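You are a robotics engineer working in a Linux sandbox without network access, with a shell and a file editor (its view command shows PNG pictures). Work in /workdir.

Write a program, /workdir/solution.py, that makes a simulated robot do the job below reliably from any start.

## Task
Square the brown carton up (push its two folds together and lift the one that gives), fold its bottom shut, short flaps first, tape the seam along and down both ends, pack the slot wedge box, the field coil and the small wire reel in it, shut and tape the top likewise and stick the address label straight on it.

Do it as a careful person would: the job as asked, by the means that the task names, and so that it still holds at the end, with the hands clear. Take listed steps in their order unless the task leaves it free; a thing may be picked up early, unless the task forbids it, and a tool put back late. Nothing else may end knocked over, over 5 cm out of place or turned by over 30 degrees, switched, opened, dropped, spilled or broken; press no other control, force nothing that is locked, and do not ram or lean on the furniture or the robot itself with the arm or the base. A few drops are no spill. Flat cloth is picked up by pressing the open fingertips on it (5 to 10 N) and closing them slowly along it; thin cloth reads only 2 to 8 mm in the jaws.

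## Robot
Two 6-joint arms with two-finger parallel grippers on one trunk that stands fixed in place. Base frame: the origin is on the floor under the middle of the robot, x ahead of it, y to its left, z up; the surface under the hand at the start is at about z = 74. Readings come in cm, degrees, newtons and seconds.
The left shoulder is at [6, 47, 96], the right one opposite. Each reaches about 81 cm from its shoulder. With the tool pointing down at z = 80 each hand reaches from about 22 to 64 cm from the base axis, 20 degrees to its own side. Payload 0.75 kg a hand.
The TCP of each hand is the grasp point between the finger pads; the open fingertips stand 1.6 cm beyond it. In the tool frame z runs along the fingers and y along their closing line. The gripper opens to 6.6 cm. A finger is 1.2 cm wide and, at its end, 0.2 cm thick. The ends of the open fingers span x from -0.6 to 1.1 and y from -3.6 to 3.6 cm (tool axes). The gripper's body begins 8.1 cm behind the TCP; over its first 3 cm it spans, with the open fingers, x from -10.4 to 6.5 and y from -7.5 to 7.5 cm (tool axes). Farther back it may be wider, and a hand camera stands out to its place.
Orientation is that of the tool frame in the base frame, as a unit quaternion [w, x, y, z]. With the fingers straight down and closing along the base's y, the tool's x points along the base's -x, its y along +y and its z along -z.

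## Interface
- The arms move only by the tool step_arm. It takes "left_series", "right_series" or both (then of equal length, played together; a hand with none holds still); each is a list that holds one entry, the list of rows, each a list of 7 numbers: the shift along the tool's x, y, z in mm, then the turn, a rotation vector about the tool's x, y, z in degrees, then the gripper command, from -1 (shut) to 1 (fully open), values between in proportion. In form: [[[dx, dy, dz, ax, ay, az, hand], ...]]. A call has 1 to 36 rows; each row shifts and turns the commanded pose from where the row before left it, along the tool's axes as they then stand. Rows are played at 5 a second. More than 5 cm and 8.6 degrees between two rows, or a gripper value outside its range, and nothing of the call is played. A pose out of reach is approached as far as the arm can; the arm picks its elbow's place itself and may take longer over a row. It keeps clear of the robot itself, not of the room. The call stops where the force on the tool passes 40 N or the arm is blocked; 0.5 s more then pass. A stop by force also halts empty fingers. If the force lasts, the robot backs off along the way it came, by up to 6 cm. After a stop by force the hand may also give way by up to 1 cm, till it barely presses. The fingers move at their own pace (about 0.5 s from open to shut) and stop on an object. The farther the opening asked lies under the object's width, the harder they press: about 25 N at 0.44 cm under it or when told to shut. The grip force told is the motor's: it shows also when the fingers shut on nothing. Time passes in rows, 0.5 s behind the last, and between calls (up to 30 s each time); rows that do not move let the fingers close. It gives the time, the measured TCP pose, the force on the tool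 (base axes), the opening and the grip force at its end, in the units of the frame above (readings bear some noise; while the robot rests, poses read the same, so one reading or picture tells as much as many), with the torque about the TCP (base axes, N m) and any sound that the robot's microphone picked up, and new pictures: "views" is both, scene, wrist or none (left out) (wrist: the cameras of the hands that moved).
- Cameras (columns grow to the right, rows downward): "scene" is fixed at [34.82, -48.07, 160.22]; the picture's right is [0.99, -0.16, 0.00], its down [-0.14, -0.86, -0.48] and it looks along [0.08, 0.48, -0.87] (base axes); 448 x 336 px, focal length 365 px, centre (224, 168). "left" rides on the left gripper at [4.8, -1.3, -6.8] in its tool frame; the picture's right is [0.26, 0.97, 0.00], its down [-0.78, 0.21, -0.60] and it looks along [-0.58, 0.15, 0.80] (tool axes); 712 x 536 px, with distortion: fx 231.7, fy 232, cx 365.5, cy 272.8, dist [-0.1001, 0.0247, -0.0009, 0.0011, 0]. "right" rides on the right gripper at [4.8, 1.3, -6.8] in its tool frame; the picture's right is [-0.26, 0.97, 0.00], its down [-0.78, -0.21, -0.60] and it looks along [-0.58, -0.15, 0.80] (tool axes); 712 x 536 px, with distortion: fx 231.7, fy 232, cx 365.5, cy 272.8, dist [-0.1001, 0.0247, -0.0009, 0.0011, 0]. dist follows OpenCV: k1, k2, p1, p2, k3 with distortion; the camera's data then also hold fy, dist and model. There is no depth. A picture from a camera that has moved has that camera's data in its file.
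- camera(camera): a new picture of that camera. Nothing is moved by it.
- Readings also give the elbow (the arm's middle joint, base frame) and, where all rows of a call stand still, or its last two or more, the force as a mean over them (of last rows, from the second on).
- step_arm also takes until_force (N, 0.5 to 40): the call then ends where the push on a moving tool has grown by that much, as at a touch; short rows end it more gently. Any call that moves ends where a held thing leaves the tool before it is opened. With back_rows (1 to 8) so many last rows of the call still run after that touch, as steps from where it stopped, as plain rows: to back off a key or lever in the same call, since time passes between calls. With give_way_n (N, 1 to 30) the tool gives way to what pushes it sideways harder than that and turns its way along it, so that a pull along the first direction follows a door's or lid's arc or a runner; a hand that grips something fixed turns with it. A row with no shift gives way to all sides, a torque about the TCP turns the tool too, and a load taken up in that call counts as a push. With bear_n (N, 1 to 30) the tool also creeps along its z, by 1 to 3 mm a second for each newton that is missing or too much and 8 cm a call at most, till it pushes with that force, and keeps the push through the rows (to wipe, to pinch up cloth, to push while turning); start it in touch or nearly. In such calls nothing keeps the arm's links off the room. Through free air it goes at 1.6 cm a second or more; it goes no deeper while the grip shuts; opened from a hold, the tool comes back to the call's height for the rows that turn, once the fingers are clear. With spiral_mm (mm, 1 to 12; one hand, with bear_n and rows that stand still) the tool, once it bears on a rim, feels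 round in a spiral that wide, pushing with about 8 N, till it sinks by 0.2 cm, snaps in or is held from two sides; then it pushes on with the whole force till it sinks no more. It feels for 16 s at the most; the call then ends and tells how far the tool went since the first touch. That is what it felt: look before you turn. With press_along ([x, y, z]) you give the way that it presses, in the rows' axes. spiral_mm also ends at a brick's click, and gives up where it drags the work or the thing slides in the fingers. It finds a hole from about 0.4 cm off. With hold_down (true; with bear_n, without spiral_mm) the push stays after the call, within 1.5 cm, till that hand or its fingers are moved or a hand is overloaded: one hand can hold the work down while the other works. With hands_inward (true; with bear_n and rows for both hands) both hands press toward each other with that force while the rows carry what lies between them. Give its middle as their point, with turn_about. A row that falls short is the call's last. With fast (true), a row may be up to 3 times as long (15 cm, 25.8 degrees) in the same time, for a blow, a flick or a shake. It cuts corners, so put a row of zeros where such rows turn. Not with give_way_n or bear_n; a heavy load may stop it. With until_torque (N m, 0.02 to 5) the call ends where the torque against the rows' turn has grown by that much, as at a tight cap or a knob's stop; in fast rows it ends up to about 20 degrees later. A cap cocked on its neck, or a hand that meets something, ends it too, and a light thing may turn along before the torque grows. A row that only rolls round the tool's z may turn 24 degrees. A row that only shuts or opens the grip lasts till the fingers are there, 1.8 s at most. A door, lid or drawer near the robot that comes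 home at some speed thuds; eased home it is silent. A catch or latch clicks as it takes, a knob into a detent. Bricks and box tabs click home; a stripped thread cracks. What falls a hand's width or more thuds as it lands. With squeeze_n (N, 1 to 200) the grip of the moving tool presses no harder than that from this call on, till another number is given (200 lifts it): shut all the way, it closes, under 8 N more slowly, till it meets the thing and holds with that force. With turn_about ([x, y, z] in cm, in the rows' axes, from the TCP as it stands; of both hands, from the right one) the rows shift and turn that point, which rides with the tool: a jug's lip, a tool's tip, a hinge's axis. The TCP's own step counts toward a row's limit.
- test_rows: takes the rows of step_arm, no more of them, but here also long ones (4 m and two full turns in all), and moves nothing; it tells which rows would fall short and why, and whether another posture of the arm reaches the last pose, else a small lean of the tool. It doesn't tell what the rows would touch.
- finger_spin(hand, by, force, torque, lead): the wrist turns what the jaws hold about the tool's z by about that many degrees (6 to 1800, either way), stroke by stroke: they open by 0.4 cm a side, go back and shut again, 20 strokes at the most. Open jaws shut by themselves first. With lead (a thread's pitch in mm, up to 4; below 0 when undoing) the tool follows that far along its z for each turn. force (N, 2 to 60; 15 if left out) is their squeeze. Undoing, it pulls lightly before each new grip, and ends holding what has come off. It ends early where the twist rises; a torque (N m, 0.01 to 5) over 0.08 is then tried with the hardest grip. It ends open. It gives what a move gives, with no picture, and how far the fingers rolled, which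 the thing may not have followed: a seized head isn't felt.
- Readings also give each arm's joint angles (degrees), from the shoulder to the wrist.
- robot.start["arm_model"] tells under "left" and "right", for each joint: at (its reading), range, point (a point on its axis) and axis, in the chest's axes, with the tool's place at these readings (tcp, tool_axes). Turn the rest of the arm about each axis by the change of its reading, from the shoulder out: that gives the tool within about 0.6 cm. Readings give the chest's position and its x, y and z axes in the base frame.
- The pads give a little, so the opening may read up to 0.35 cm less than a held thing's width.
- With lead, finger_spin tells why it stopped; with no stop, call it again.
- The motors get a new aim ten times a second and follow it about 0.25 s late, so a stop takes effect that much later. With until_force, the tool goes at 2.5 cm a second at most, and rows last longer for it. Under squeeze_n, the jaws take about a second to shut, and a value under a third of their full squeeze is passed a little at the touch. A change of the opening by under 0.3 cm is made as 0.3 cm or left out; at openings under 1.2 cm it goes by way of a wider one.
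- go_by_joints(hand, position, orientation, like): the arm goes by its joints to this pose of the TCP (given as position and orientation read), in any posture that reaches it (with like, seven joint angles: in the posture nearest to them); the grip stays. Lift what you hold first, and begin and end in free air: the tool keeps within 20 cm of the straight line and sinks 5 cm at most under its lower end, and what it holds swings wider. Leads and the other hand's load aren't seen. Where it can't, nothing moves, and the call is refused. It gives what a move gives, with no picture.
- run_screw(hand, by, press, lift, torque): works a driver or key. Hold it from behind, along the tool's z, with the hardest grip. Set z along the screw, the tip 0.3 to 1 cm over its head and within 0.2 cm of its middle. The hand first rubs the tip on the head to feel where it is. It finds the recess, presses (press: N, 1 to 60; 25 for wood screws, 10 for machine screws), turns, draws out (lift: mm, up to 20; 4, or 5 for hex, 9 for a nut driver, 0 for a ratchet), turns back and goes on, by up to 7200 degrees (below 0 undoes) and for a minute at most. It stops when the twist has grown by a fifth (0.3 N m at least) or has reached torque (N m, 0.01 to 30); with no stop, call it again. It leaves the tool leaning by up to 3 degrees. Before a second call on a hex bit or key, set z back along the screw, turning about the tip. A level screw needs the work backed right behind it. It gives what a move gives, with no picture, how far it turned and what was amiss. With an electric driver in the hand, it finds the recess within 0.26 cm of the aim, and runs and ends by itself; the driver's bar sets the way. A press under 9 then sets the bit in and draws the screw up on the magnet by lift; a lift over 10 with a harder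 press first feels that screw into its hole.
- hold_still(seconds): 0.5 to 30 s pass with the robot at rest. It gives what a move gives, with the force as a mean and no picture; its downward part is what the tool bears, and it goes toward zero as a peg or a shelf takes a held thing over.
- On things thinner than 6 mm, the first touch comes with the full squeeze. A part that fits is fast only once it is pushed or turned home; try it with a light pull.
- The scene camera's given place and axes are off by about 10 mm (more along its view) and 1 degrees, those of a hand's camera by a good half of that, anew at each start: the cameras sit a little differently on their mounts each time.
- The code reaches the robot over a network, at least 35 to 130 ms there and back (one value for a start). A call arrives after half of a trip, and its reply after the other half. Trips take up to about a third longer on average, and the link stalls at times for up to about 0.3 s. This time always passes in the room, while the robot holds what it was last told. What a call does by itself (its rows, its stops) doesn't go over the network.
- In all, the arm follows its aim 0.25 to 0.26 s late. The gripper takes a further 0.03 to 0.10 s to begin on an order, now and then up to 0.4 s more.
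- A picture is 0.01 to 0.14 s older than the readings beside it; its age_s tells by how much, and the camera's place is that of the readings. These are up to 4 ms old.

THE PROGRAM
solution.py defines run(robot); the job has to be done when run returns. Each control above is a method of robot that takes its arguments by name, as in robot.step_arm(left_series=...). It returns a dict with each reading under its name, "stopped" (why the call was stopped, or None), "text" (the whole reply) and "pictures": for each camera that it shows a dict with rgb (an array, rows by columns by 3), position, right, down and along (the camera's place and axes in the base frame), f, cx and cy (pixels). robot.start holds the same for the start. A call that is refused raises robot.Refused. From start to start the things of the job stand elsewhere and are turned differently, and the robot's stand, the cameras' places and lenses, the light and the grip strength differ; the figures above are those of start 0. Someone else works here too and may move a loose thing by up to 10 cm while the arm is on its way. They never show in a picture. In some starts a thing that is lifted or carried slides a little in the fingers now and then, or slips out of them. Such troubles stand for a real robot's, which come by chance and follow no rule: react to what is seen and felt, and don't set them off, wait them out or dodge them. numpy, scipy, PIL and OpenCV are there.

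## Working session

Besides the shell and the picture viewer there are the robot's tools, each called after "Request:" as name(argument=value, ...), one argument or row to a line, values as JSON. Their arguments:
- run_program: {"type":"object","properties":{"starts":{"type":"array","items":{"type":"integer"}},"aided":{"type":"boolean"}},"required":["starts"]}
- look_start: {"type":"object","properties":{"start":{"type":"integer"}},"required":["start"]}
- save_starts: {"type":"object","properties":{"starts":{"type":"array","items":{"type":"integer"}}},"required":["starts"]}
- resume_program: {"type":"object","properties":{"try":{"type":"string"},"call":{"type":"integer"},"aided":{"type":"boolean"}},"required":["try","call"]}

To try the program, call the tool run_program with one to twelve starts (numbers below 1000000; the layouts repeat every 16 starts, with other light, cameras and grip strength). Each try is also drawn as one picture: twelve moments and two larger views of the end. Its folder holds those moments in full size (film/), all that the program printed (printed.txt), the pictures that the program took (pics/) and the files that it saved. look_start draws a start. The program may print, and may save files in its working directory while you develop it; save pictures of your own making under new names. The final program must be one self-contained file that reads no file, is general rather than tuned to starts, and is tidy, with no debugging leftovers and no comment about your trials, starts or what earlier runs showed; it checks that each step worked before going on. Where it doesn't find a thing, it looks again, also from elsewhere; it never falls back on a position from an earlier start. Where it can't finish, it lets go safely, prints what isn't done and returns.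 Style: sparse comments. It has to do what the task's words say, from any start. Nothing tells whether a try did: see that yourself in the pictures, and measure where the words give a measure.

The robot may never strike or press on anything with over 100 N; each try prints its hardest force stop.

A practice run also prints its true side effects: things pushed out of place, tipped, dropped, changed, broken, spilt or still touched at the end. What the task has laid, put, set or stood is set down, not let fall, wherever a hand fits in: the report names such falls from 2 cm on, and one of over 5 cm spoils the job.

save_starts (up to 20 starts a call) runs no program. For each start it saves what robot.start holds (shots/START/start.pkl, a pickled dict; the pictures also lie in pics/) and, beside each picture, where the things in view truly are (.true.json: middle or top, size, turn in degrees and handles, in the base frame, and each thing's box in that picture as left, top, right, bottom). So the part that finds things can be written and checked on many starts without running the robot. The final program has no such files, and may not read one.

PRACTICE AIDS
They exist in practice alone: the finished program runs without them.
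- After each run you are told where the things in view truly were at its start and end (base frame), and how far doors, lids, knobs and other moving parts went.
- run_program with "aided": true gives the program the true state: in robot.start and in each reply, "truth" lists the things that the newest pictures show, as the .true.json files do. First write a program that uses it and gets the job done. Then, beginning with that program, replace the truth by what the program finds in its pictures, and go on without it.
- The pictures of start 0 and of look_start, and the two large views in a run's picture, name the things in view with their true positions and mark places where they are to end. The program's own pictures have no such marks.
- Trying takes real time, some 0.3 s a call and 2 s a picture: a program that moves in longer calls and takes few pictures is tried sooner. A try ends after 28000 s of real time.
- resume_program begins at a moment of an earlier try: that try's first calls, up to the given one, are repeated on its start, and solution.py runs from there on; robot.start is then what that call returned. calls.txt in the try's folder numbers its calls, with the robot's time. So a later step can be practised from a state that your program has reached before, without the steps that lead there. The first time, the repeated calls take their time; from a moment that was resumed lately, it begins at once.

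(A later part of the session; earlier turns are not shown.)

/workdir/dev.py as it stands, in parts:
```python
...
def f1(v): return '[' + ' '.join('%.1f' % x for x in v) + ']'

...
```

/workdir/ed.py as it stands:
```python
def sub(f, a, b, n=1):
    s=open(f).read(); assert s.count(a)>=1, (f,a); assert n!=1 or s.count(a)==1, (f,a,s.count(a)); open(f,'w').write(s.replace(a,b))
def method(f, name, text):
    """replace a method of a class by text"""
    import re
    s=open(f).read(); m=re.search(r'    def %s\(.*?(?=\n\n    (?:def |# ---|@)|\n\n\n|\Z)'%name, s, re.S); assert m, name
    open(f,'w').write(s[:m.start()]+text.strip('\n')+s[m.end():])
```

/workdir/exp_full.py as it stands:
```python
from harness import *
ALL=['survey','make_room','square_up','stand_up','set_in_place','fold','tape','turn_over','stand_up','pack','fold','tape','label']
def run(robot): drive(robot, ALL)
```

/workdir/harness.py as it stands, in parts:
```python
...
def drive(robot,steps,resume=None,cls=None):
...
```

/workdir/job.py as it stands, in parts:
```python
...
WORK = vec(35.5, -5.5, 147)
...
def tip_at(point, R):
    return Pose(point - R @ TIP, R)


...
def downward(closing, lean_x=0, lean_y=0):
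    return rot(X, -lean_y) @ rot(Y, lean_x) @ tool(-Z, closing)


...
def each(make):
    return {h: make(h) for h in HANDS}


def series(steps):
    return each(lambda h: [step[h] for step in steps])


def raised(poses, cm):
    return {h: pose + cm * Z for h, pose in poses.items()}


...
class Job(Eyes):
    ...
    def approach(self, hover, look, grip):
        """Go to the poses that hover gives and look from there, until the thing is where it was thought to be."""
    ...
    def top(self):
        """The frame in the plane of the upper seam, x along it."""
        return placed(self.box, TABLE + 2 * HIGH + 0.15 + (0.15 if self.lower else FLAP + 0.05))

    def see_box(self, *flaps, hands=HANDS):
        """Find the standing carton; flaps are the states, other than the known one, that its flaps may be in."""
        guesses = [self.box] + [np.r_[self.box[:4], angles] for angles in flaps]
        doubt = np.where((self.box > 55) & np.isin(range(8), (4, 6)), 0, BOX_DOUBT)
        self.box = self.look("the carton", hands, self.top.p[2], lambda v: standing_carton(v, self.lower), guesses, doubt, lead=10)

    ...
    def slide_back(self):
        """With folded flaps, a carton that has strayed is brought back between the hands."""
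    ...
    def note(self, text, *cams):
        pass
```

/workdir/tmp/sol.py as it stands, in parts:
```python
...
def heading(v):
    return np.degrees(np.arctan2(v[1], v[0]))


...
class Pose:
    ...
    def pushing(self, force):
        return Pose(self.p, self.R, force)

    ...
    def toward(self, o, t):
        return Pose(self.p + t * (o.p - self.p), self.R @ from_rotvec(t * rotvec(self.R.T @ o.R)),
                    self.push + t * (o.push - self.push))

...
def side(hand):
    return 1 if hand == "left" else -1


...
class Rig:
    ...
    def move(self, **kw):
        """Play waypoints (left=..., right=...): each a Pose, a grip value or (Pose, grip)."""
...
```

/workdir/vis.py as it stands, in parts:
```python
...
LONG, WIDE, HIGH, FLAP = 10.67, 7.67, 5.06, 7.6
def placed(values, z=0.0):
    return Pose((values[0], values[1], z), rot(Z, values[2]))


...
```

```bash
cd /workdir && cp job.py job_092.py && python3 - <<'EOF'
from ed import *
method('job.py','slide_back','''    def slide_back(self):
        """With folded flaps, a carton that has strayed is pushed back between the hands, by its sides and then by its ends."""
        def walls(top, out, force=0):
            def hand(h):
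                way, reach, lean = (-Y, WIDE, 32) if askew else (X, LONG + 3.6, 8)
                pose = top @ tip_at(side(h) * (reach + out) * way - 1.5 * Z, downward(X, 0, -side(h) * lean))
                return pose.pushing(top.R @ way * -side(h) * force)
            return each(hand)

        for _ in range(4):
            along, across, _ = placed(WORK).inv() @ placed(self.box).p
            askew = abs(across) > 2.2 or abs(self.box[2] - WORK[2]) > 7
            if not askew and abs(along) < 2.5:
                return
            self.approach(lambda: raised(walls(self.top, 4), 10), self.see_box, 1)
            start, goal = self.top, placed(WORK, self.top.p[2])
            way = goal.R[:, 0] * ((goal.p - start.p) @ goal.R[:, 0])
            goal = goal - way if askew else start + way
            steps = [walls(start.toward(goal, t / 3), 0.1, 7) for t in range(4)]
            self.go(**walls(start, 2.5))
            self.move(speed=5, spin=15, **series([walls(start, 0.1, 2), *steps, walls(goal, 2.5)]))
            self.go(**raised(walls(goal, 4), 10))
            self.box[:3] = *goal.p[:2], heading(goal.R[:, 0]) % 360
            self.see_box()
''')
EOF
cat e091.py; cat harness.py | head -80; cat runs/091_start203/calls.txt | sed -n 100,112p
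```

```text
from harness import *
import job as J
from exp_full import ALL
class E(Dev):
    def __init__(s,r):
        super().__init__(r); s.k=int(abs(s.robot.start['left_position'][0]*100+s.robot.start['right_position'][1]*100)); print('VARIANT goods',s.k%3,'stray',(s.k//3)%2,'droop',(s.k//6)%2)
    def pack_one(s,name,model,h,w,a,place):
        if s.k%3==0 and model is wedge_box: place=(4.0,*place[1:])
        if s.k%3==1 and model is coil: place=(-3.9,*place[1:])
        super().pack_one(name,model,h,w,a,place)
    def fold(s):
        super().fold()
        if (s.k//3)%2==bool(s.lower):
            keep=J.WORK.copy(); J.WORK[:]=(37.5,-11.5,132) if s.k%2 else (39,0,160)
            try: s.slide_back()
            finally: J.WORK[:]=keep
            s.note('strayed')
    def see_gun_in_hand(s):
        if (s.k//6)%2==bool(s.lower) and not s.__dict__.get('drooped'):
            s.drooped=1; s.move(right=-1,rest=5,squeeze_n=16); s.move(right=-1,rest=5,squeeze_n=200)
        super().see_gun_in_hand()
def run(robot): drive(robot,ALL,cls=E)
"""Runs job steps with logging and checkpoints."""
from dev import *
from job import *
import traceback
DRY='dry' in sys.argv[0]
def overlay(s,model,v):
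    im=np.ascontiguousarray(s.rgb.copy())
    for faces,col,hid in model(v):
        L=Outline(s,faces,.6)
        if not len(L.t): continue
        sh,f,seen=L.match(s,col,.45,hid)
        for u,a,b in zip(L.uv,f,seen): cv2.circle(im,(int(round(u[0])),int(round(u[1]))),1,(0,255,0) if a else (255,0,0) if b else (0,128,255),-1)
    return im if im.shape[1]<700 else im[::-1,::-1]
class Dev(Job):
    def note(s,text,*cams):
        for c in cams or ('scene',): s.shot(c)
        T=s.robot.fresh; c=T.get('brown carton') or {}
        print('   ~',text,'#%d'%s.robot.n,s.robot.angles(),'lag',*[f1(s.aim(h).p-s.at(h).p) for h in HANDS],s.extra(text),flush=True)
    def extra(s,text):
        T=s.robot.fresh
        if s.load['right'] is not None and 'blue tape gun' in T:
            t=T['blue tape gun']; G=s.at('right')@s.held.inv(); c=vec(*t['centre']); a=G.R@vec(-9.4,-1.67,0); b=vec(*t['handles'][0])-c
            R=from_rotvec(np.degrees(np.cross(unit(a),unit(b))))@G.R; B=s.true_top()
            return 'ROLLER read %s true %s tq %.1f'%(f1(s.top.inv()@(G@ROLLER)),f1(B.inv()@(c+R@ROLLER)),np.dot(s.last['right_wrist_torque'],B.R[:,1]))
        if text in('release','packed'): return 'GOODS '+' '.join('%s %s/%.0f'%(k[:5],f1(s.true_top().inv()@vec(*t['centre'])+10.3*Z),t['tilt']) for k,t in T.items() if k[:2] in('sl','fi','sm'))
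        if 'address label' in T and text in('peeled','aligned','pressed','reared','done'):
            t=T['address label']; B=s.true_top(); return 'LABEL %s yaw %.0f tilt %.0f z %s'%(f1(B.inv()@vec(*t['centre'])),wrap(t['yaw']+90-heading(B.R[:,0]),180),t['tilt'],t.get('foot_top_z'))
        return ''
    def true_top(s):
        T=s.robot.truth
        if 'left wall' not in T or 'right wall' not in T: return s.top
        l,r=vec(*T['left wall']['centre']),vec(*T['right wall']['centre']); c=(l+r)/2; a=s.box[2]+wrap(heading(l-r)-s.box[2],180)
        return Pose((c[0],c[1],s.top.p[2]),rot(Z,a))
    def shot(s,camera,pic=None):
        sh=super().shot(camera,pic); sh.n=s.robot.n; sh.cam=camera
        if pic is None: pickle.dump(dict(errors=s.errors,white=s.white),open('e%03d.pkl'%sh.n,'wb'))
        return sh
    def true_of(s,fit):
        T=s.robot.truth; v=fit.values
        if len(v)==8 and 'left wall' in T: B=s.true_top(); return 'TRUE %s %s'%(f1([*B.p[:2],heading(B.R[:,0])%360]),s.robot.angles().split('|')[0])
        if len(v)==3 or (len(v)==4 and v[3] in (0,1)):
            k=min(T,key=lambda k: np.hypot(*(vec(*T[k]['centre'][:2])-v[:2])) if 'centre' in T[k] and 'yaw' in T[k] else 99,default=None)
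            if k: return 'TRUE %s %s %.0f'%(k[:9],f1(T[k]['centre'][:2]),T[k]['yaw'])
        if len(v)==4 and 'left wall' in T and 'right wall' in T:
            l,r=vec(*T['left wall']['centre']),vec(*T['right wall']['centre']); return 'TRUE mid %s %.0f %s'%(f1((l+r)/2),90+wrap(heading(l-r)-90,180),s.robot.angles().split('|')[0])
        return ''
    def report(s,fit,model):
        name=getattr(model,'__name__','?').replace('<lambda>','box')
        print('   FIT',name,[x.n for x in fit.shots],f1(fit.values),'grade %.2f'%fit.grade,fit.grades.tolist(),'surprise %.0f'%fit.surprise,s.true_of(fit),flush=True)
        if not DRY:
            ims=[cv2.resize(np.ascontiguousarray(overlay(x,model,fit.values)),(534,402),interpolation=cv2.INTER_AREA) for x in fit.shots]
            cv2.imwrite('fit%03d_%s.jpg'%(s.robot.n,name),np.hstack(ims)[...,::-1])
class Dry(Dev):
    def survey(s):
        Dev.survey(s); import json; T={}
        for d in glob.glob('/workdir/shots/*'):
            if int(d.split('/')[-1])%16==int(sys.argv[1])%16: T.update({t['name']:t for c in ('scene','left','right') for t in json.load(open(d+f'/pics/000_{c}.true.json'))['things']})
        at=lambda k,a=0: vec(*T[k]['centre'][:2],T[k]['yaw']+a)
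        s.feeder=at('address label',90); s.board=at('packing board',90)
        if 'blue tape gun' in T: s.gun=s.gun_home=at('blue tape gun')
        s.goods={k:np.r_[at(k[4:]),0] for k in s.goods}
    def see_gun_in_hand(s): s.hold_gun((offset(vec(0,0,0,0,float(os.environ.get('PIV',0)),0))@GRIP.inv()).inv())
    def best_fit(s,*a): return type('F',(),dict(grade=1,values=np.zeros(6)))
    def see_box(s,*f,**k): pass
    def moved(s,*a): return False
    def pinched(s): return True
    def taped(s): Dev.taped(s); return True
    def in_carton(s,name,model):
        s.__dict__.setdefault('did',[]).append(name)
        return vec(*(placed(s.box)@vec(*{wedge_box:(4.3,2.4),coil:(-4,3.8),reel:(-3,-3.3)}[model],0))[:2],s.box[2]+90,0) if s.did.count(name)==1 else None
    def width(s,h): return {'take_gun':2.2,'gun_lost':2.2,'release':3,'take':4.5,'fold_short_flaps':1,'pack_one':4,'holding':4,'carry':4}.get(sys._getframe(1).f_code.co_name,Dev.width(s,h))
    def call(s,name,**kw): r=Dev.call(s,name,**kw); s.heard+=['rip']; return r
    def note(s,*a): pass
    def learn_mount(s,*a): pass
    def report(s,*a): pass
    def find(s,shots,model,guess,*a,**k): g=np.atleast_2d(np.array(guess,float)); return g[len(g)*3//4].copy()
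def drive(robot,steps,resume=None,cls=None):
    cls=cls or Dev
    if not DRY: sys.stdout=open('log.txt','w')
    if DRY: cls=type('D',(Dry,cls),{}) if cls is not Dev else Dry
100 130.1 s camera
101 130.2 s camera
102 132.0 s step_arm
103 136.3 s step_arm
104 137.7 s step_arm
105 137.8 s camera
106 137.9 s camera
107 138.0 s camera
108 138.3 s camera
109 141.4 s step_arm
110 141.6 s camera
111 141.7 s camera
112 141.8 s camera
```

```bash
cd /workdir && cat > e093.py <<'EOF'
from harness import *
import job as J
class E(Dev):
    def test(s):
        keep=J.WORK.copy()
        for w in ((40.5,-9,147),(31,-2.5,147),(37.5,-11.5,132),(39,0,160)):
            J.WORK[:]=w; print('STRAY TO',w); s.slide_back(); s.note('strayed'); print('   at',f1(s.box[:3]))
            J.WORK[:]=keep; print('BACK'); s.slide_back(); s.note('back'); print('   at',f1(s.box[:3]))
def run(robot): drive(robot,['test'],resume=('091_start203','fold'),cls=E)
EOF
cp e093.py exp.py; cat solution.py; cat lg.sh
```

```text
import sys; sys.path.insert(0,'/workdir')
from exp import run
#!/bin/bash
# lg.sh RUN [pattern] [width]
for d in /workdir/runs/$1_start*; do echo "=== $(basename $d)"; grep -E "${2:-~|FIT|FAILED|stopped|Error}" $d/log.txt | cut -c1-${3:-170}; done
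```

Request:
resume_program(
  try="091_start203",
  call=108,
  aided=true,
)

```text
start 203: the program ran to its end; ended at 269 s after 128 calls; force stops 0; side effects: none; picture: runs/093_start203/film.png
truly, at the start (base frame, cm): brown carton middle [43.0, 8.7, 74.2], turned -122.0 degrees; slot wedge box middle [41.8, 34.1, 76.1], turned -100.0 degrees; brown carton inside top [39.2, 11.0, 81.8], turned -122.0 degrees; field coil middle [51.5, 37.3, 76.2], turned -100.0 degrees; small wire reel middle [49.8, 27.6, 76.5], turned -100.0 degrees; address label middle [37.2, -32.2, 81.5], turned -101.0 degrees; packing board middle [46.5, 33.3, 74.3], turned -100.0 degrees; brown carton back bottom flap middle [27.5, 0.7, 75.1], turned to 0.0 degrees (shut 90.0, open 0.0); brown carton back wall middle [35.1, -4.1, 75.1], turned to 178.0 degrees (shut 90.0, open 0.0); brown carton left bottom flap middle [37.4, 15.7, 74.8], turned to 0.0 degrees (shut 90.0, open 0.0); brown carton back top flap middle [42.6, -8.8, 75.1], turned to 0.0 degrees (shut 90.0, open 0.0); brown carton front bottom flap middle [35.5, 13.4, 74.2], turned to 0.0 degrees (shut 90.0, open 0.0); brown carton left wall middle [44.6, 11.2, 74.8], turned to 2.0 degrees (shut 90.0, open 0.0); brown carton front top flap middle [50.5, 4.0, 74.2], turned to 0.0 degrees (shut 90.0, open 0.0); brown carton left top flap middle [51.8, 6.7, 74.8], turned to 0.0 degrees (shut 90.0, open 0.0); label feeder middle [40.4, -32.9, 77.7], turned -101.0 degrees
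truly, at the end (base frame, cm): brown carton middle [31.3, -11.5, 86.6], turned -35.0 degrees; slot wedge box middle [41.8, 34.1, 76.1], turned -100.0 degrees; brown carton inside top [35.8, -5.2, 91.1], turned -35.0 degrees; field coil middle [51.5, 37.3, 76.2], turned -100.0 degrees; small wire reel middle [49.8, 27.6, 76.5], turned -100.0 degrees; address label middle [37.2, -32.2, 81.5], turned -101.0 degrees; brown carton left bottom flap middle [30.3, -1.6, 91.3], turned to 90.8 degrees (shut 90.0, open 0.0); brown carton right bottom flap middle [41.7, -9.3, 91.4], turned to 89.4 degrees (shut 90.0, open 0.0); brown carton left wall middle [27.3, 0.8, 86.6], turned to 87.4 degrees (shut 90.0, open 0.0); brown carton right wall middle [44.7, -11.6, 86.6], turned to 87.4 degrees (shut 90.0, open 0.0); brown carton front bottom flap middle [32.8, -9.3, 94.5], turned to 43.7 degrees (shut 90.0, open 0.0); brown carton back bottom flap middle [39.2, -1.5, 94.5], turned to 43.7 degrees (shut 90.0, open 0.0); brown carton left top flap middle [27.3, 0.8, 78.2], turned to 0.0 degrees (shut 90.0, open 0.0); brown carton back wall middle [40.7, 0.7, 86.6], turned to 92.6 degrees (shut 90.0, open 0.0); brown carton right top flap middle [44.7, -11.6, 78.2], turned to -0.0 degrees (shut 90.0, open 0.0); brown carton front top flap middle [31.3, -11.5, 77.8], turned to 0.5 degrees (shut 90.0, open 0.0)
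truly, parts that move: brown carton back bottom flap turns from 90 (shut) to 0 (open) degrees: 0 at the start, 0 to 45.4 on the way, 43.7 at the end; brown carton back wall turns from 90 (shut) to 0 (open) degrees: 178 at the start, 91.8 to 178 on the way, 92.6 at the end; brown carton left bottom flap turns from 90 (shut) to 0 (open) degrees: 0 at the start, 0 to 91 on the way, 90.8 at the end; brown carton back top flap turns from 90 (shut) to 0 (open) degrees: 0 at the start, 0 to 1.3 on the way, 0.8 at the end; brown carton front bottom flap turns from 90 (shut) to 0 (open) degrees: 0 at the start, 0 to 45.7 on the way, 43.7 at the end; brown carton left wall turns from 90 (shut) to 0 (open) degrees: 2 at the start, 2 to 88.2 on the way, 87.4 at the end; brown carton front top flap turns from 90 (shut) to 0 (open) degrees: 0 at the start, 0 to 0.8 on the way, 0.5 at the end; brown carton left top flap turns from 90 (shut) to 0 (open) degrees: 0 at the start, 0 to 0 on the way, 0 at the end
```

```bash
cd /workdir && grep -E "STRAY|BACK|FIT|~|at |FAILED|stopped|Error" runs/093_start203/log.txt | cut -c1-190
```

```text
STRAY TO (40.5, -9, 147)
   FIT box [110, 111, 112] [39.7 -0.5 159.9 2.9 90.0 46.2 90.0 45.6] grade 0.97 [[393, 405], [177, 193], [209, 209]] surprise 2 TRUE [40.0 -0.6 159.7] babf=45.4 frbf=45.7 
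   FIT box [116, 117, 118] [37.9 -7.7 147.1 2.7 90.0 46.3 90.0 45.1] grade 0.95 [[389, 401], [164, 182], [204, 212]] surprise 1 TRUE [38.2 -7.8 146.8] babf=45.3 frbf=45.6 
   FIT box [120, 121, 122] [38.0 -7.7 147.0 2.4 90.0 48.3 90.0 47.7] grade 0.95 [[319, 335], [122, 132], [109, 112]] surprise 3 TRUE [38.2 -7.8 146.8] babf=45.3 frbf=45.6 
   FIT box [126, 127, 128] [39.5 -10.1 146.7 1.8 90.0 48.3 90.0 47.0] grade 0.94 [[284, 303], [120, 134], [132, 133]] surprise 2 TRUE [39.8 -10.1 146.6] babf=45.2 frbf=45.7 
   ~ strayed #129 babf=45.2 frbf=45.7 | carton [35.3 -16.4 86.6] yaw -33 tilt 90 pe gun [55.7 -35.9 76.9] yaw 89 tilt 0 lag [0.0 0.0 0.0] [0.0 0.0 0.0] 
   at [39.5 -10.1 146.7]
BACK
   FIT box [131, 132, 133] [39.6 -10.1 146.7 1.9 90.0 48.3 90.0 47.0] grade 0.94 [[274, 295], [134, 142], [101, 103]] surprise 2 TRUE [39.8 -10.1 146.6] babf=45.2 frbf=45.7 
   FIT box [137, 138, 139] [34.7 -6.9 146.9 2.5 90.0 48.1 90.0 47.4] grade 0.97 [[313, 320], [98, 106], [112, 115]] surprise 2 TRUE [35.0 -7.0 146.8] babf=45.3 frbf=45.6 
   ~ back #140 babf=45.3 frbf=45.6 | carton [30.5 -13.2 86.6] yaw -33 tilt 90 lag [0.0 0.0 0.0] [0.0 0.0 0.0] 
   at [34.7 -6.9 146.9]
STRAY TO (31, -2.5, 147)
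   FIT box [142, 143, 144] [34.7 -6.9 147.1 2.7 90.0 47.3 90.0 47.5] grade 0.96 [[306, 313], [74, 84], [111, 114]] surprise 1 TRUE [35.0 -7.0 146.8] babf=45.3 frbf=45.6 
   FIT box [148, 149, 150] [30.7 -4.0 147.0 1.8 90.0 48.9 90.0 48.2] grade 0.92 [[297, 310], [47, 73], [109, 112]] surprise 1 TRUE [30.9 -4.0 146.8] babf=45.4 frbf=45.6 
   ~ strayed #151 babf=45.4 frbf=45.6 | carton [26.5 -10.3 86.6] yaw -33 tilt 90 lag [0.0 0.0 0.0] [0.0 0.0 0.0] 
   at [30.7 -4.0 147.0]
BACK
   FIT box [153, 154, 155] [30.7 -4.0 146.9 1.8 90.0 49.6 90.0 48.0] grade 0.94 [[285, 300], [54, 67], [115, 117]] surprise 1 TRUE [30.9 -4.0 146.8] babf=45.4 frbf=45.6 
   FIT box [159, 160, 161] [35.1 -6.6 145.4 3.0 90.0 46.7 90.0 47.2] grade 0.96 [[310, 318], [87, 97], [115, 120]] surprise 1 TRUE [35.4 -6.6 145.1] babf=44.9 frbf=45 
   ~ back #162 babf=44.9 frbf=45 | carton [30.7 -12.7 86.6] yaw -35 tilt 90 lag [0.0 0.0 0.0] [0.0 0.0 0.0] 
   at [35.1 -6.6 145.4]
STRAY TO (37.5, -11.5, 132)
   FIT box [164, 165, 166] [35.0 -6.5 145.4 3.0 90.0 45.6 90.0 45.2] grade 0.95 [[341, 349], [177, 194], [199, 208]] surprise 3 TRUE [35.4 -6.6 145.1] babf=44.9 frbf=45 
   FIT box [170, 171, 172] [34.5 -8.5 133.2 3.1 90.0 45.5 90.0 44.9] grade 0.94 [[303, 316], [189, 206], [173, 189]] surprise 2 TRUE [34.9 -8.5 132.7] babf=44.9 frbf=45 
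   FIT box [174, 175, 176] [34.5 -8.6 133.1 2.8 90.0 46.2 90.0 47.2] grade 0.93 [[248, 264], [85, 99], [108, 110]] surprise 1 TRUE [34.9 -8.5 132.7] babf=44.9 frbf=45 
   FIT box [180, 181, 182] [37.6 -11.5 130.3 2.3 90.0 45.7 90.0 46.1] grade 0.96 [[230, 244], [124, 125], [107, 109]] surprise 1 TRUE [37.9 -11.5 130.3] babf=44.8 frbf=43.5 
   ~ strayed #183 babf=44.8 frbf=43.5 | carton [31.8 -16.2 86.6] yaw -50 tilt 90 pe gun [55.7 -35.9 76.9] yaw 89 tilt 0 lag [0.0 0.0 0.0] [0.0 0.0 0.0] 
   at [37.6 -11.5 130.3]
BACK
   FIT box [185, 186, 187] [37.6 -11.5 130.5 2.9 90.0 43.4 90.0 44.9] grade 0.92 [[340, 352], [151, 186], [201, 215]] surprise 1 TRUE [37.9 -11.5 130.3] babf=44.8 frbf=43.5 
   FIT box [191, 192, 193] [41.2 -9.5 147.2 2.5 90.0 43.4 90.0 44.7] grade 0.92 [[389, 409], [156, 192], [201, 207]] surprise 1 TRUE [41.5 -9.5 146.8] babf=44.8 frbf=43.5 
   FIT box [195, 196, 197] [41.2 -9.5 146.8 2.0 90.0 45.8 90.0 46.2] grade 0.91 [[248, 283], [128, 139], [107, 107]] surprise 1 TRUE [41.5 -9.5 146.8] babf=44.8 frbf=43.5 
   FIT box [201, 202, 203] [35.9 -5.6 145.0 2.8 90.0 46.4 90.0 47.0] grade 0.97 [[337, 345], [123, 129], [113, 118]] surprise 1 TRUE [36.1 -5.5 144.9] babf=44.1 frbf=44.3 
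   ~ back #204 babf=44.1 frbf=44.3 | carton [31.5 -11.7 86.6] yaw -35 tilt 90 lag [0.0 0.0 0.0] [0.0 0.0 0.0] 
   at [35.9 -5.6 145.0]
STRAY TO (39, 0, 160)
   FIT box [206, 207, 208] [35.9 -5.6 145.0 2.9 90.0 44.8 90.0 44.7] grade 0.95 [[368, 377], [182, 202], [196, 207]] surprise 2 TRUE [36.1 -5.5 144.9] babf=44.1 frbf=44.3 
   FIT box [212, 213, 214] [40.4 -0.7 160.0 2.7 90.0 45.5 90.0 44.8] grade 0.95 [[393, 408], [164, 189], [213, 213]] surprise 1 TRUE [40.7 -0.7 159.7] babf=44.1 frbf=44.3 
   ~ strayed #215 babf=44.1 frbf=44.3 | carton [37.8 -7.8 86.6] yaw -20 tilt 90 lag [0.0 0.0 0.0] [0.0 0.0 0.0] 
   at [40.4 -0.7 160.0]
BACK
   FIT box [217, 218, 219] [40.4 -0.7 159.9 2.9 90.0 44.7 90.0 44.9] grade 0.95 [[394, 406], [172, 202], [212, 213]] surprise 1 TRUE [40.7 -0.7 159.7] babf=44.1 frbf=44.3 
   FIT box [223, 224, 225] [38.8 -7.9 147.0 2.6 90.0 44.9 90.0 44.4] grade 0.94 [[391, 399], [164, 193], [207, 217]] surprise 1 TRUE [39.0 -7.8 146.8] babf=44.1 frbf=44.3 
   FIT box [227, 228, 229] [38.8 -7.8 146.8 2.2 90.0 46.4 90.0 45.8] grade 0.95 [[293, 307], [121, 130], [115, 118]] surprise 1 TRUE [39.0 -7.8 146.8] babf=44.1 frbf=44.3 
   FIT box [233, 234, 235] [35.8 -5.4 144.8 2.7 90.0 46.9 90.0 46.4] grade 0.97 [[331, 339], [107, 113], [117, 120]] surprise 1 TRUE [36.0 -5.4 144.5] babf=43.7 frbf=43.7 
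   ~ back #236 babf=43.7 frbf=43.7 | carton [31.3 -11.5 86.6] yaw -35 tilt 90 lag [0.0 0.0 0.0] [0.0 0.0 0.0] 
   at [35.8 -5.4 144.8]
```

```bash
cd /workdir && cp exp_full.py exp.py; PIV=-19 timeout 500 python3 dry.py 100 2>&1 | tail -12; python3 assemble.py && wc -l solution.py && cp solution.py sol_094.py && tail -40 solution.py && python3 -m pyflakes solution.py 2>/dev/null | head
```

```text
DRY call 1 left room/pos/q 39.381111971802994 [ 35.   23.5 104.4] [38.1  2.2 90.3  1.8 86.6 37.5] jump 2 q2 -13
dry ok: calls 291 rows 2127
1693 lines
1693 solution.py
            whole = self.move(right=way, speed=3, spin=20)
            if whole and (self.aim("right") @ TIP - self.at("right") @ TIP) @ self.top.R[:, 0] < 0.9:
                break
        clear = reared(4.5, 45)[0] + 5 * Z
        self.go(right=[clear, clear + 10 * self.top.R[:, 1] + 3 * Z])
        self.park("right")
        press(beside, middle, 9)
        press(middle, near, 9)
        self.go(left=dab(*near, 10))
        self.overlook(laid.p, ["left"], -50)
        stuck = self.look("the label on the carton", ["left"], laid.p[2], lambda v: label_at(placed(v, laid.p[2])),
                          (*laid.p[:2], heading(laid.R[:, 0])), (3, 3, 10), 4, cell=0.5)
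        self.park("left")
        if abs(wrap(stuck[2] - self.box[2], 180)) > 8:
            raise Failed("the label is not straight")


def run(robot):
    job = Job(robot)
    stages = [("find the things", job.survey),
              ("square the carton up", job.make_room, job.square_up, job.stand_up),
              ("fold the bottom shut", job.fold),
              ("tape the bottom", job.tape),
              ("turn the carton over", job.turn_over, job.stand_up),
              ("pack the goods", job.pack),
              ("fold the top shut", job.fold),
              ("tape the top", job.tape),
              ("stick the label on", job.label)]
    for i, (what, *steps) in enumerate(stages):
        try:
            for step in steps:
                step()
        except Exception as trouble:
            print(f"Stopped because {trouble}. Not done: " + ", ".join(stage[0] for stage in stages[i:]) + ".")
            try:
                job.let_go()
            except Exception as more:
                print(f"The hands are not clear because {more}.")
            return
        print("Done:", what)
```

Request:
run_program(
  starts=[80,81,82,83,84,85,86,87,88,89,90,91],
)

```text
start 80: the program ran to its end; ended at 581 s after 366 calls; force stops 0; side effects: none; picture: runs/094_start80/film.png
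truly, at the start (base frame, cm): brown carton middle [41.8, 6.2, 74.2], turned -72.0 degrees; slot wedge box middle [42.2, 31.7, 76.1], turned -101.0 degrees; brown carton inside top [37.5, 4.8, 81.8], turned -72.0 degrees; field coil middle [52.0, 34.7, 76.2], turned -101.0 degrees; small wire reel middle [50.1, 25.1, 76.5], turned -101.0 degrees; address label middle [34.2, -33.2, 81.5], turned -80.0 degrees; brown carton back bottom flap middle [38.0, -10.8, 75.1], turned to 0.0 degrees (shut 90.0, open 0.0); brown carton back wall middle [46.4, -8.0, 75.1], turned to 178.0 degrees (shut 90.0, open 0.0); brown carton front bottom flap middle [33.3, 3.5, 74.2], turned to 0.0 degrees (shut 90.0, open 0.0); brown carton left bottom flap middle [32.8, 6.5, 74.8], turned to 0.0 degrees (shut 90.0, open 0.0); brown carton left wall middle [40.8, 9.1, 74.8], turned to 2.0 degrees (shut 90.0, open 0.0); brown carton back top flap middle [54.9, -5.2, 75.1], turned to 0.0 degrees (shut 90.0, open 0.0); packing board middle [46.9, 30.8, 74.3], turned -101.0 degrees; brown carton left top flap middle [48.9, 11.7, 74.8], turned to 0.0 degrees (shut 90.0, open 0.0); brown carton front top flap middle [50.2, 9.0, 74.2], turned to 0.0 degrees (shut 90.0, open 0.0); label feeder middle [37.4, -32.7, 77.7], turned -80.0 degrees
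truly, at the end (base frame, cm): brown carton middle [39.8, 0.5, 79.2], turned -33.0 degrees; address label middle [34.8, -9.2, 84.5], turned -121.0 degrees; label feeder middle [37.4, -32.7, 77.7], turned -80.0 degrees; brown carton back top flap middle [34.0, -9.5, 84.3], turned to 90.1 degrees (shut 90.0, open 0.0); brown carton right top flap middle [41.5, -10.0, 83.9], turned to 90.0 degrees (shut 90.0, open 0.0); brown carton back wall middle [31.9, -12.7, 79.2], turned to 92.3 degrees (shut 90.0, open 0.0); packing board middle [46.9, 30.8, 74.3], turned -101.0 degrees; brown carton right wall middle [44.8, -12.0, 79.2], turned to 87.7 degrees (shut 90.0, open 0.0); brown carton front top flap middle [37.7, -2.7, 84.3], turned to 90.3 degrees (shut 90.0, open 0.0); brown carton left top flap middle [30.2, -2.2, 83.9], turned to 90.8 degrees (shut 90.0, open 0.0); blue tape gun middle [54.1, -35.4, 76.9], turned 86.0 degrees; brown carton left wall middle [26.9, -0.3, 79.2], turned to 87.7 degrees (shut 90.0, open 0.0)
truly, parts that move: brown carton back bottom flap turns from 90 (shut) to 0 (open) degrees: 0 at the start, -1.2 to 90.3 on the way, 90 at the end; brown carton back wall turns from 90 (shut) to 0 (open) degrees: 178 at the start, 45 to 178 on the way, 92.3 at the end; brown carton front bottom flap turns from 90 (shut) to 0 (open) degrees: 0 at the start, -1.2 to 90.3 on the way, 90.1 at the end; brown carton left bottom flap turns from 90 (shut) to 0 (open) degrees: 0 at the start, -1.3 to 163.7 on the way, 89.8 at the end; brown carton left wall turns from 90 (shut) to 0 (open) degrees: 2 at the start, 2 to 135 on the way, 87.7 at the end; brown carton back top flap turns from 90 (shut) to 0 (open) degrees: 0 at the start, -38.4 to 90.4 on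 the way, 90.1 at the end; brown carton left top flap turns from 90 (shut) to 0 (open) degrees: 0 at the start, -0.1 to 167 on the way, 90.8 at the end; brown carton front top flap turns from 90 (shut) to 0 (open) degrees: 0 at the start, -37.8 to 90.4 on the way, 90.3 at the end
Done: find the things
Done: square the carton up
Done: fold the bottom shut
Done: tape the bottom
Done: turn the carton over
Done: pack the goods
Done: fold the top shut
Done: tape the top
Done: stick the label on

start 81: the program ran to its end; ended at 629 s after 378 calls; force stops 0; side effects: none; picture: runs/094_start81/film.png
truly, at the start (base frame, cm): brown carton middle [42.4, 7.5, 74.2], turned -103.0 degrees; slot wedge box middle [43.6, 32.5, 76.1], turned -88.0 degrees; brown carton inside top [38.1, 8.5, 81.8], turned -103.0 degrees; field coil middle [52.4, 37.6, 76.2], turned -88.0 degrees; small wire reel middle [52.7, 27.9, 76.5], turned -88.0 degrees; address label middle [36.6, -31.2, 81.5], turned -101.0 degrees; brown carton back bottom flap middle [30.3, -5.0, 75.1], turned to 0.0 degrees (shut 90.0, open 0.0); packing board middle [48.4, 32.7, 74.3], turned -88.0 degrees; brown carton back wall middle [38.9, -7.1, 75.1], turned to 178.0 degrees (shut 90.0, open 0.0); brown carton front bottom flap middle [33.8, 9.5, 74.2], turned to 0.0 degrees (shut 90.0, open 0.0); brown carton left bottom flap middle [34.8, 12.4, 74.8], turned to 0.0 degrees (shut 90.0, open 0.0); brown carton left wall middle [43.1, 10.4, 74.8], turned to 2.0 degrees (shut 90.0, open 0.0); brown carton back top flap middle [47.6, -9.2, 75.1], turned to 0.0 degrees (shut 90.0, open 0.0); brown carton front top flap middle [51.0, 5.4, 74.2], turned to 0.0 degrees (shut 90.0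, open 0.0); brown carton left top flap middle [51.4, 8.4, 74.8], turned to 0.0 degrees (shut 90.0, open 0.0); label feeder middle [39.8, -31.8, 77.7], turned -101.0 degrees
truly, at the end (base frame, cm): brown carton middle [39.0, 1.2, 79.2], turned -33.0 degrees; address label middle [34.1, -8.9, 84.5], turned -123.0 degrees; label feeder middle [39.8, -31.8, 77.7], turned -101.0 degrees; brown carton back top flap middle [33.1, -8.8, 84.3], turned to 90.2 degrees (shut 90.0, open 0.0); brown carton right top flap middle [40.7, -9.3, 83.9], turned to 90.1 degrees (shut 90.0, open 0.0); brown carton back wall middle [31.0, -12.0, 79.2], turned to 92.0 degrees (shut 90.0, open 0.0); brown carton right wall middle [43.9, -11.3, 79.2], turned to 88.0 degrees (shut 90.0, open 0.0); packing board middle [48.4, 32.7, 74.3], turned -88.0 degrees; brown carton front top flap middle [36.9, -2.0, 84.3], turned to 90.3 degrees (shut 90.0, open 0.0); brown carton left top flap middle [29.3, -1.5, 83.9], turned to 90.0 degrees (shut 90.0, open 0.0); blue tape gun middle [56.0, -37.4, 76.9], turned 88.0 degrees; brown carton left wall middle [26.1, 0.5, 79.2], turned to 88.0 degrees (shut 90.0, open 0.0)
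truly, parts that move: brown carton back bottom flap turns from 90 (shut) to 0 (open) degrees: 0 at the start, -1.5 to 90.3 on the way, 90 at the end; brown carton back wall turns from 90 (shut) to 0 (open) degrees: 178 at the start, 45 to 178 on the way, 92 at the end; brown carton front bottom flap turns from 90 (shut) to 0 (open) degrees: 0 at the start, -1.5 to 90.3 on the way, 90 at the end; brown carton left bottom flap turns from 90 (shut) to 0 (open) degrees: 0 at the start, -2 to 169.8 on the way, 89.7 at the end; brown carton left wall turns from 90 (shut) to 0 (open) degrees: 2 at the start, 2 to 135 on the way, 88 at the end; brown carton back top flap turns from 90 (shut) to 0 (open) degrees: 0 at the start, -38.1 to 90.4 on the way, 90.2 at the end; brown carton front top flap turns from 90 (shut) to 0 (open) degrees: 0 at the start, -37.2 to 90.3 on the way, 90.3 at the end; brown carton left top flap turns from 90 (shut) to 0 (open) degrees: 0 at the start, 0 to 165.8 on the way, 90 at the end
Done: find the things
Done: square the carton up
Done: fold the bottom shut
Done: tape the bottom
Done: turn the carton over
Done: pack the goods
Done: fold the top shut
Done: tape the top
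Done: stick the label on

start 82: the program ran to its end; ended at 568 s after 349 calls; force stops 0; side effects: none; picture: runs/094_start82/film.png
truly, at the start (base frame, cm): brown carton middle [42.0, 6.8, 74.2], turned -101.0 degrees; slot wedge box middle [40.4, 31.4, 76.1], turned -91.0 degrees; brown carton inside top [37.7, 7.6, 81.8], turned -101.0 degrees; field coil middle [49.5, 36.1, 76.2], turned -91.0 degrees; small wire reel middle [49.4, 26.3, 76.5], turned -91.0 degrees; address label middle [36.4, -35.7, 81.5], turned -56.0 degrees; packing board middle [45.2, 31.3, 74.3], turned -91.0 degrees; brown carton left bottom flap middle [34.3, 11.3, 74.8], turned to 0.0 degrees (shut 90.0, open 0.0); brown carton left wall middle [42.6, 9.7, 74.8], turned to 2.0 degrees (shut 90.0, open 0.0); brown carton back bottom flap middle [30.5, -6.3, 75.1], turned to 0.0 degrees (shut 90.0, open 0.0); brown carton front bottom flap middle [33.3, 8.4, 74.2], turned to 0.0 degrees (shut 90.0, open 0.0); brown carton back wall middle [39.2, -7.9, 75.1], turned to 178.0 degrees (shut 90.0, open 0.0); brown carton left top flap middle [50.9, 8.2, 74.8], turned to 0.0 degrees (shut 90.0, open 0.0); brown carton front top flap middle [50.8, 5.1, 74.2], turned to 0.0 degrees (shut 90.0, open 0.0); brown carton back top flap middle [48.0, -9.6, 75.1], turned to 0.0 degrees (shut 90.0, open 0.0); label feeder middle [39.1, -33.8, 77.7], turned -56.0 degrees
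truly, at the end (base frame, cm): brown carton middle [39.5, 1.3, 79.2], turned -33.0 degrees; address label middle [34.7, -8.1, 84.5], turned -122.0 degrees; label feeder middle [39.1, -33.8, 77.7], turned -56.0 degrees; brown carton back top flap middle [33.6, -8.6, 84.3], turned to 90.2 degrees (shut 90.0, open 0.0); brown carton right top flap middle [41.2, -9.1, 83.9], turned to 90.1 degrees (shut 90.0, open 0.0); brown carton back wall middle [31.5, -11.8, 79.2], turned to 92.1 degrees (shut 90.0, open 0.0); packing board middle [45.2, 31.3, 74.3], turned -91.0 degrees; brown carton right wall middle [44.5, -11.1, 79.2], turned to 87.9 degrees (shut 90.0, open 0.0); brown carton front top flap middle [37.4, -1.9, 84.3], turned to 90.3 degrees (shut 90.0, open 0.0); brown carton left top flap middle [29.8, -1.4, 83.9], turned to 90.6 degrees (shut 90.0, open 0.0); blue tape gun middle [59.3, -39.7, 76.9], turned 97.0 degrees; brown carton left wall middle [26.6, 0.6, 79.2], turned to 87.9 degrees (shut 90.0, open 0.0)
truly, parts that move: brown carton left bottom flap turns from 90 (shut) to 0 (open) degrees: 0 at the start, -1.7 to 168.5 on the way, 89.9 at the end; brown carton left wall turns from 90 (shut) to 0 (open) degrees: 2 at the start, 2 to 135 on the way, 87.9 at the end; brown carton back bottom flap turns from 90 (shut) to 0 (open) degrees: 0 at the start, -1.5 to 90.4 on the way, 90 at the end; brown carton front bottom flap turns from 90 (shut) to 0 (open) degrees: 0 at the start, -1.5 to 90.4 on the way, 90.2 at the end; brown carton back wall turns from 90 (shut) to 0 (open) degrees: 178 at the start, 45 to 178 on the way, 92.1 at the end; brown carton left top flap turns from 90 (shut) to 0 (open) degrees: 0 at the start, 0 to 167.7 on the way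, 90.6 at the end; brown carton front top flap turns from 90 (shut) to 0 (open) degrees: 0 at the start, -37.7 to 90.4 on the way, 90.3 at the end; brown carton back top flap turns from 90 (shut) to 0 (open) degrees: 0 at the start, -37.9 to 90.4 on the way, 90.2 at the end
Done: find the things
Done: square the carton up
Done: fold the bottom shut
Done: tape the bottom
Done: turn the carton over
Done: pack the goods
Done: fold the top shut
Done: tape the top
Done: stick the label on

start 83: the program ran to its end; ended at 634 s after 396 calls; force stops 0; side effects: none; picture: runs/094_start83/film.png
truly, at the start (base frame, cm): brown carton middle [46.5, 6.7, 74.2], turned -94.0 degrees; slot wedge box middle [43.7, 32.4, 76.1], turned -95.0 degrees; brown carton inside top [42.0, 7.0, 81.8], turned -94.0 degrees; field coil middle [53.1, 36.3, 76.2], turned -95.0 degrees; small wire reel middle [52.2, 26.6, 76.5], turned -95.0 degrees; address label middle [33.7, -32.3, 81.5], turned -100.0 degrees; brown carton left bottom flap middle [38.2, 10.3, 74.8], turned to 0.0 degrees (shut 90.0, open 0.0); brown carton back bottom flap middle [36.6, -7.6, 75.1], turned to 0.0 degrees (shut 90.0, open 0.0); packing board middle [48.5, 31.9, 74.3], turned -95.0 degrees; brown carton front bottom flap middle [37.6, 7.3, 74.2], turned to 0.0 degrees (shut 90.0, open 0.0); brown carton left wall middle [46.7, 9.7, 74.8], turned to 2.0 degrees (shut 90.0, open 0.0); brown carton back wall middle [45.5, -8.2, 75.1], turned to 178.0 degrees (shut 90.0, open 0.0); brown carton left top flap middle [55.2, 9.2, 74.8], turned to 0.0 degrees (shut 90.0, open 0.0); label feeder middle [37.0, -32.9, 77.7], turned -100.0 degrees; brown carton front top flap middle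 [55.4, 6.1, 74.2], turned to 0.0 degrees (shut 90.0, open 0.0); brown carton back top flap middle [54.3, -8.8, 75.1], turned to 0.0 degrees (shut 90.0, open 0.0)
truly, at the end (base frame, cm): brown carton middle [38.9, 1.8, 79.2], turned -31.0 degrees; address label middle [34.0, -8.0, 84.5], turned -120.0 degrees; label feeder middle [37.0, -32.9, 77.7], turned -100.0 degrees; brown carton back top flap middle [33.1, -8.2, 84.3], turned to 90.1 degrees (shut 90.0, open 0.0); brown carton right top flap middle [40.8, -8.4, 83.9], turned to 90.0 degrees (shut 90.0, open 0.0); brown carton back wall middle [31.1, -11.4, 79.2], turned to 91.0 degrees (shut 90.0, open 0.0); brown carton right wall middle [44.1, -10.4, 79.2], turned to 89.0 degrees (shut 90.0, open 0.0); packing board middle [48.5, 31.9, 74.3], turned -95.0 degrees; brown carton front top flap middle [36.9, -1.4, 84.3], turned to 90.3 degrees (shut 90.0, open 0.0); brown carton left top flap middle [29.2, -1.2, 83.9], turned to 90.2 degrees (shut 90.0, open 0.0); blue tape gun middle [56.2, -40.7, 76.9], turned 79.0 degrees; brown carton left wall middle [25.9, 0.8, 79.2], turned to 89.0 degrees (shut 90.0, open 0.0)
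truly, parts that move: brown carton left bottom flap turns from 90 (shut) to 0 (open) degrees: 0 at the start, -1.8 to 166.8 on the way, 89.7 at the end; brown carton back bottom flap turns from 90 (shut) to 0 (open) degrees: 0 at the start, -1.5 to 90.3 on the way, 90 at the end; brown carton front bottom flap turns from 90 (shut) to 0 (open) degrees: 0 at the start, -1.5 to 90.3 on the way, 90 at the end; brown carton left wall turns from 90 (shut) to 0 (open) degrees: 2 at the start, 2 to 127 on the way, 89 at the end; brown carton back wall turns from 90 (shut) to 0 (open) degrees: 178 at the start, 53 to 178 on the way, 91 at the end; brown carton left top flap turns from 90 (shut) to 0 (open) degrees: 0 at the start, 0 to 168.5 on the way, 90.2 at the end; brown carton front top flap turns from 90 (shut) to 0 (open) degrees: 0 at the start, -38.9 to 90.4 on the way, 90.3 at the end; brown carton back top flap turns from 90 (shut) to 0 (open) degrees: 0 at the start, -37.8 to 90.4 on the way, 90.1 at the end
Done: find the things
Done: square the carton up
Done: fold the bottom shut
Done: tape the bottom
Done: turn the carton over
Done: pack the goods
Done: fold the top shut
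Done: tape the top
Done: stick the label on

start 84: the program ran to its end; ended at 614 s after 386 calls; force stops 0; side effects: none; picture: runs/094_start84/film.png
truly, at the start (base frame, cm): brown carton middle [42.6, 7.3, 74.2], turned -97.0 degrees; slot wedge box middle [43.0, 30.0, 76.1], turned -88.0 degrees; brown carton inside top [38.2, 7.9, 81.8], turned -97.0 degrees; field coil middle [51.9, 35.1, 76.2], turned -88.0 degrees; small wire reel middle [52.1, 25.3, 76.5], turned -88.0 degrees; address label middle [33.4, -30.9, 81.5], turned -100.0 degrees; packing board middle [47.8, 30.2, 74.3], turned -88.0 degrees; brown carton back bottom flap middle [32.0, -6.5, 75.1], turned to 0.0 degrees (shut 90.0, open 0.0); brown carton back wall middle [40.8, -7.6, 75.1], turned to 178.0 degrees (shut 90.0, open 0.0); brown carton front bottom flap middle [33.8, 8.4, 74.2], turned to 0.0 degrees (shut 90.0, open 0.0); brown carton right wall middle [40.5, -10.6, 74.4], turned to 2.0 degrees (shut 90.0, open 0.0); brown carton left bottom flap middle [34.6, 11.3, 74.8], turned to 0.0 degrees (shut 90.0, open 0.0); brown carton left wall middle [43.0, 10.3, 74.8], turned to 2.0 degrees (shut 90.0, open 0.0); brown carton left top flap middle [51.4, 9.3, 74.8], turned to 0.0 degrees (shut 90.0, open 0.0); brown carton back top flap middle [49.6, -8.6, 75.1], turned to 0.0 degrees (shut 90.0, open 0.0); brown carton front top flap middle [51.4, 6.3, 74.2], turned to 0.0 degrees (shut 90.0, open 0.0)
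truly, at the end (base frame, cm): brown carton middle [40.4, -0.1, 79.2], turned -35.0 degrees; address label middle [35.0, -9.5, 84.5], turned -124.0 degrees; label feeder middle [36.6, -31.5, 77.7], turned -100.0 degrees; brown carton back top flap middle [34.2, -9.8, 84.3], turned to 90.2 degrees (shut 90.0, open 0.0); brown carton right top flap middle [41.8, -10.5, 83.8], turned to 91.9 degrees (shut 90.0, open 0.0); brown carton back wall middle [32.0, -12.9, 79.2], turned to 91.7 degrees (shut 90.0, open 0.0); brown carton right wall middle [45.0, -12.6, 79.2], turned to 88.3 degrees (shut 90.0, open 0.0); packing board middle [47.8, 30.2, 74.3], turned -88.0 degrees; brown carton front top flap middle [38.2, -3.2, 84.3], turned to 90.4 degrees (shut 90.0, open 0.0); brown carton left top flap middle [30.6, -2.5, 83.7], turned to 92.9 degrees (shut 90.0, open 0.0); blue tape gun middle [57.1, -40.4, 76.9], turned 109.0 degrees; brown carton left wall middle [27.4, -0.4, 79.2], turned to 88.3 degrees (shut 90.0, open 0.0)
truly, parts that move: brown carton back bottom flap turns from 90 (shut) to 0 (open) degrees: 0 at the start, -1.5 to 90.4 on the way, 90 at the end; brown carton back wall turns from 90 (shut) to 0 (open) degrees: 178 at the start, 45 to 178 on the way, 91.7 at the end; brown carton front bottom flap turns from 90 (shut) to 0 (open) degrees: 0 at the start, -1.5 to 90.4 on the way, 90 at the end; brown carton right wall turns from 90 (shut) to 0 (open) degrees: 2 at the start, 2 to 91.6 on the way, 88.3 at the end; brown carton left bottom flap turns from 90 (shut) to 0 (open) degrees: 0 at the start, -0.4 to 164.8 on the way, 89.8 at the end; brown carton left wall turns from 90 (shut) to 0 (open) degrees: 2 at the start, 2 to 135 on the way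, 88.3 at the end; brown carton left top flap turns from 90 (shut) to 0 (open) degrees: 0 at the start, 0 to 168.2 on the way, 92.9 at the end; brown carton back top flap turns from 90 (shut) to 0 (open) degrees: 0 at the start, -38.3 to 90.5 on the way, 90.2 at the end
Done: find the things
Done: square the carton up
Done: fold the bottom shut
Done: tape the bottom
Done: turn the carton over
Done: pack the goods
Done: fold the top shut
Done: tape the top
Done: stick the label on

start 85: the program ran to its end; ended at 616 s after 373 calls; force stops 0; side effects: none; picture: runs/094_start85/film.png
truly, at the start (base frame, cm): brown carton middle [41.8, 6.2, 74.2], turned -79.0 degrees; slot wedge box middle [42.3, 30.9, 76.1], turned -99.0 degrees; brown carton inside top [37.5, 5.4, 81.8], turned -79.0 degrees; field coil middle [52.0, 34.2, 76.2], turned -99.0 degrees; small wire reel middle [50.4, 24.5, 76.5], turned -99.0 degrees; address label middle [36.5, -31.8, 81.5], turned -102.0 degrees; brown carton back bottom flap middle [36.0, -10.2, 75.1], turned to 0.0 degrees (shut 90.0, open 0.0); brown carton back wall middle [44.7, -8.5, 75.1], turned to 178.0 degrees (shut 90.0, open 0.0); brown carton front bottom flap middle [33.1, 4.5, 74.2], turned to 0.0 degrees (shut 90.0, open 0.0); brown carton left bottom flap middle [32.9, 7.5, 74.8], turned to 0.0 degrees (shut 90.0, open 0.0); brown carton left wall middle [41.3, 9.2, 74.8], turned to 2.0 degrees (shut 90.0, open 0.0); brown carton back top flap middle [53.4, -6.8, 75.1], turned to 0.0 degrees (shut 90.0, open 0.0); packing board middle [47.0, 30.1, 74.3], turned -99.0 degrees; label feeder middle [39.7, -32.5, 77.7], turned -102.0 degrees; brown carton front top flap middle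 [50.6, 7.9, 74.2], turned to 0.0 degrees (shut 90.0, open 0.0); brown carton left top flap middle [49.6, 10.8, 74.8], turned to 0.0 degrees (shut 90.0, open 0.0)
truly, at the end (base frame, cm): brown carton middle [39.6, 0.8, 79.2], turned -34.0 degrees; address label middle [34.5, -9.0, 84.6], turned -125.0 degrees; label feeder middle [39.7, -32.5, 77.7], turned -102.0 degrees; brown carton back top flap middle [33.6, -9.0, 84.3], turned to 90.2 degrees (shut 90.0, open 0.0); brown carton right top flap middle [41.1, -9.7, 83.9], turned to 90.4 degrees (shut 90.0, open 0.0); brown carton back wall middle [31.4, -12.2, 79.2], turned to 92.3 degrees (shut 90.0, open 0.0); packing board middle [47.1, 30.1, 74.3], turned -99.0 degrees; brown carton right wall middle [44.3, -11.7, 79.2], turned to 87.7 degrees (shut 90.0, open 0.0); brown carton front top flap middle [37.5, -2.3, 84.3], turned to 90.3 degrees (shut 90.0, open 0.0); brown carton left top flap middle [29.9, -1.7, 83.8], turned to 91.0 degrees (shut 90.0, open 0.0); blue tape gun middle [56.7, -38.5, 76.9], turned 89.0 degrees; brown carton left wall middle [26.7, 0.3, 79.2], turned to 87.7 degrees (shut 90.0, open 0.0)
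truly, parts that move: brown carton back bottom flap turns from 90 (shut) to 0 (open) degrees: 0 at the start, -1.5 to 90.3 on the way, 90 at the end; brown carton back wall turns from 90 (shut) to 0 (open) degrees: 178 at the start, 45 to 178 on the way, 92.3 at the end; brown carton front bottom flap turns from 90 (shut) to 0 (open) degrees: 0 at the start, -1.5 to 90.4 on the way, 90 at the end; brown carton left bottom flap turns from 90 (shut) to 0 (open) degrees: 0 at the start, -0.3 to 165.6 on the way, 89.7 at the end; brown carton left wall turns from 90 (shut) to 0 (open) degrees: 2 at the start, 2 to 135 on the way, 87.7 at the end; brown carton back top flap turns from 90 (shut) to 0 (open) degrees: 0 at the start, -37.1 to 90.4 on the way, 90.2 at the end; brown carton front top flap turns from 90 (shut) to 0 (open) degrees: 0 at the start, -33.4 to 90.4 on the way, 90.3 at the end; brown carton left top flap turns from 90 (shut) to 0 (open) degrees: 0 at the start, 0 to 166.1 on the way, 91 at the end
Done: find the things
Done: square the carton up
Done: fold the bottom shut
Done: tape the bottom
Done: turn the carton over
Done: pack the goods
Done: fold the top shut
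Done: tape the top
Done: stick the label on

start 86: the program ran to its end; ended at 584 s after 355 calls; force stops 0; side effects: none; picture: runs/094_start86/film.png
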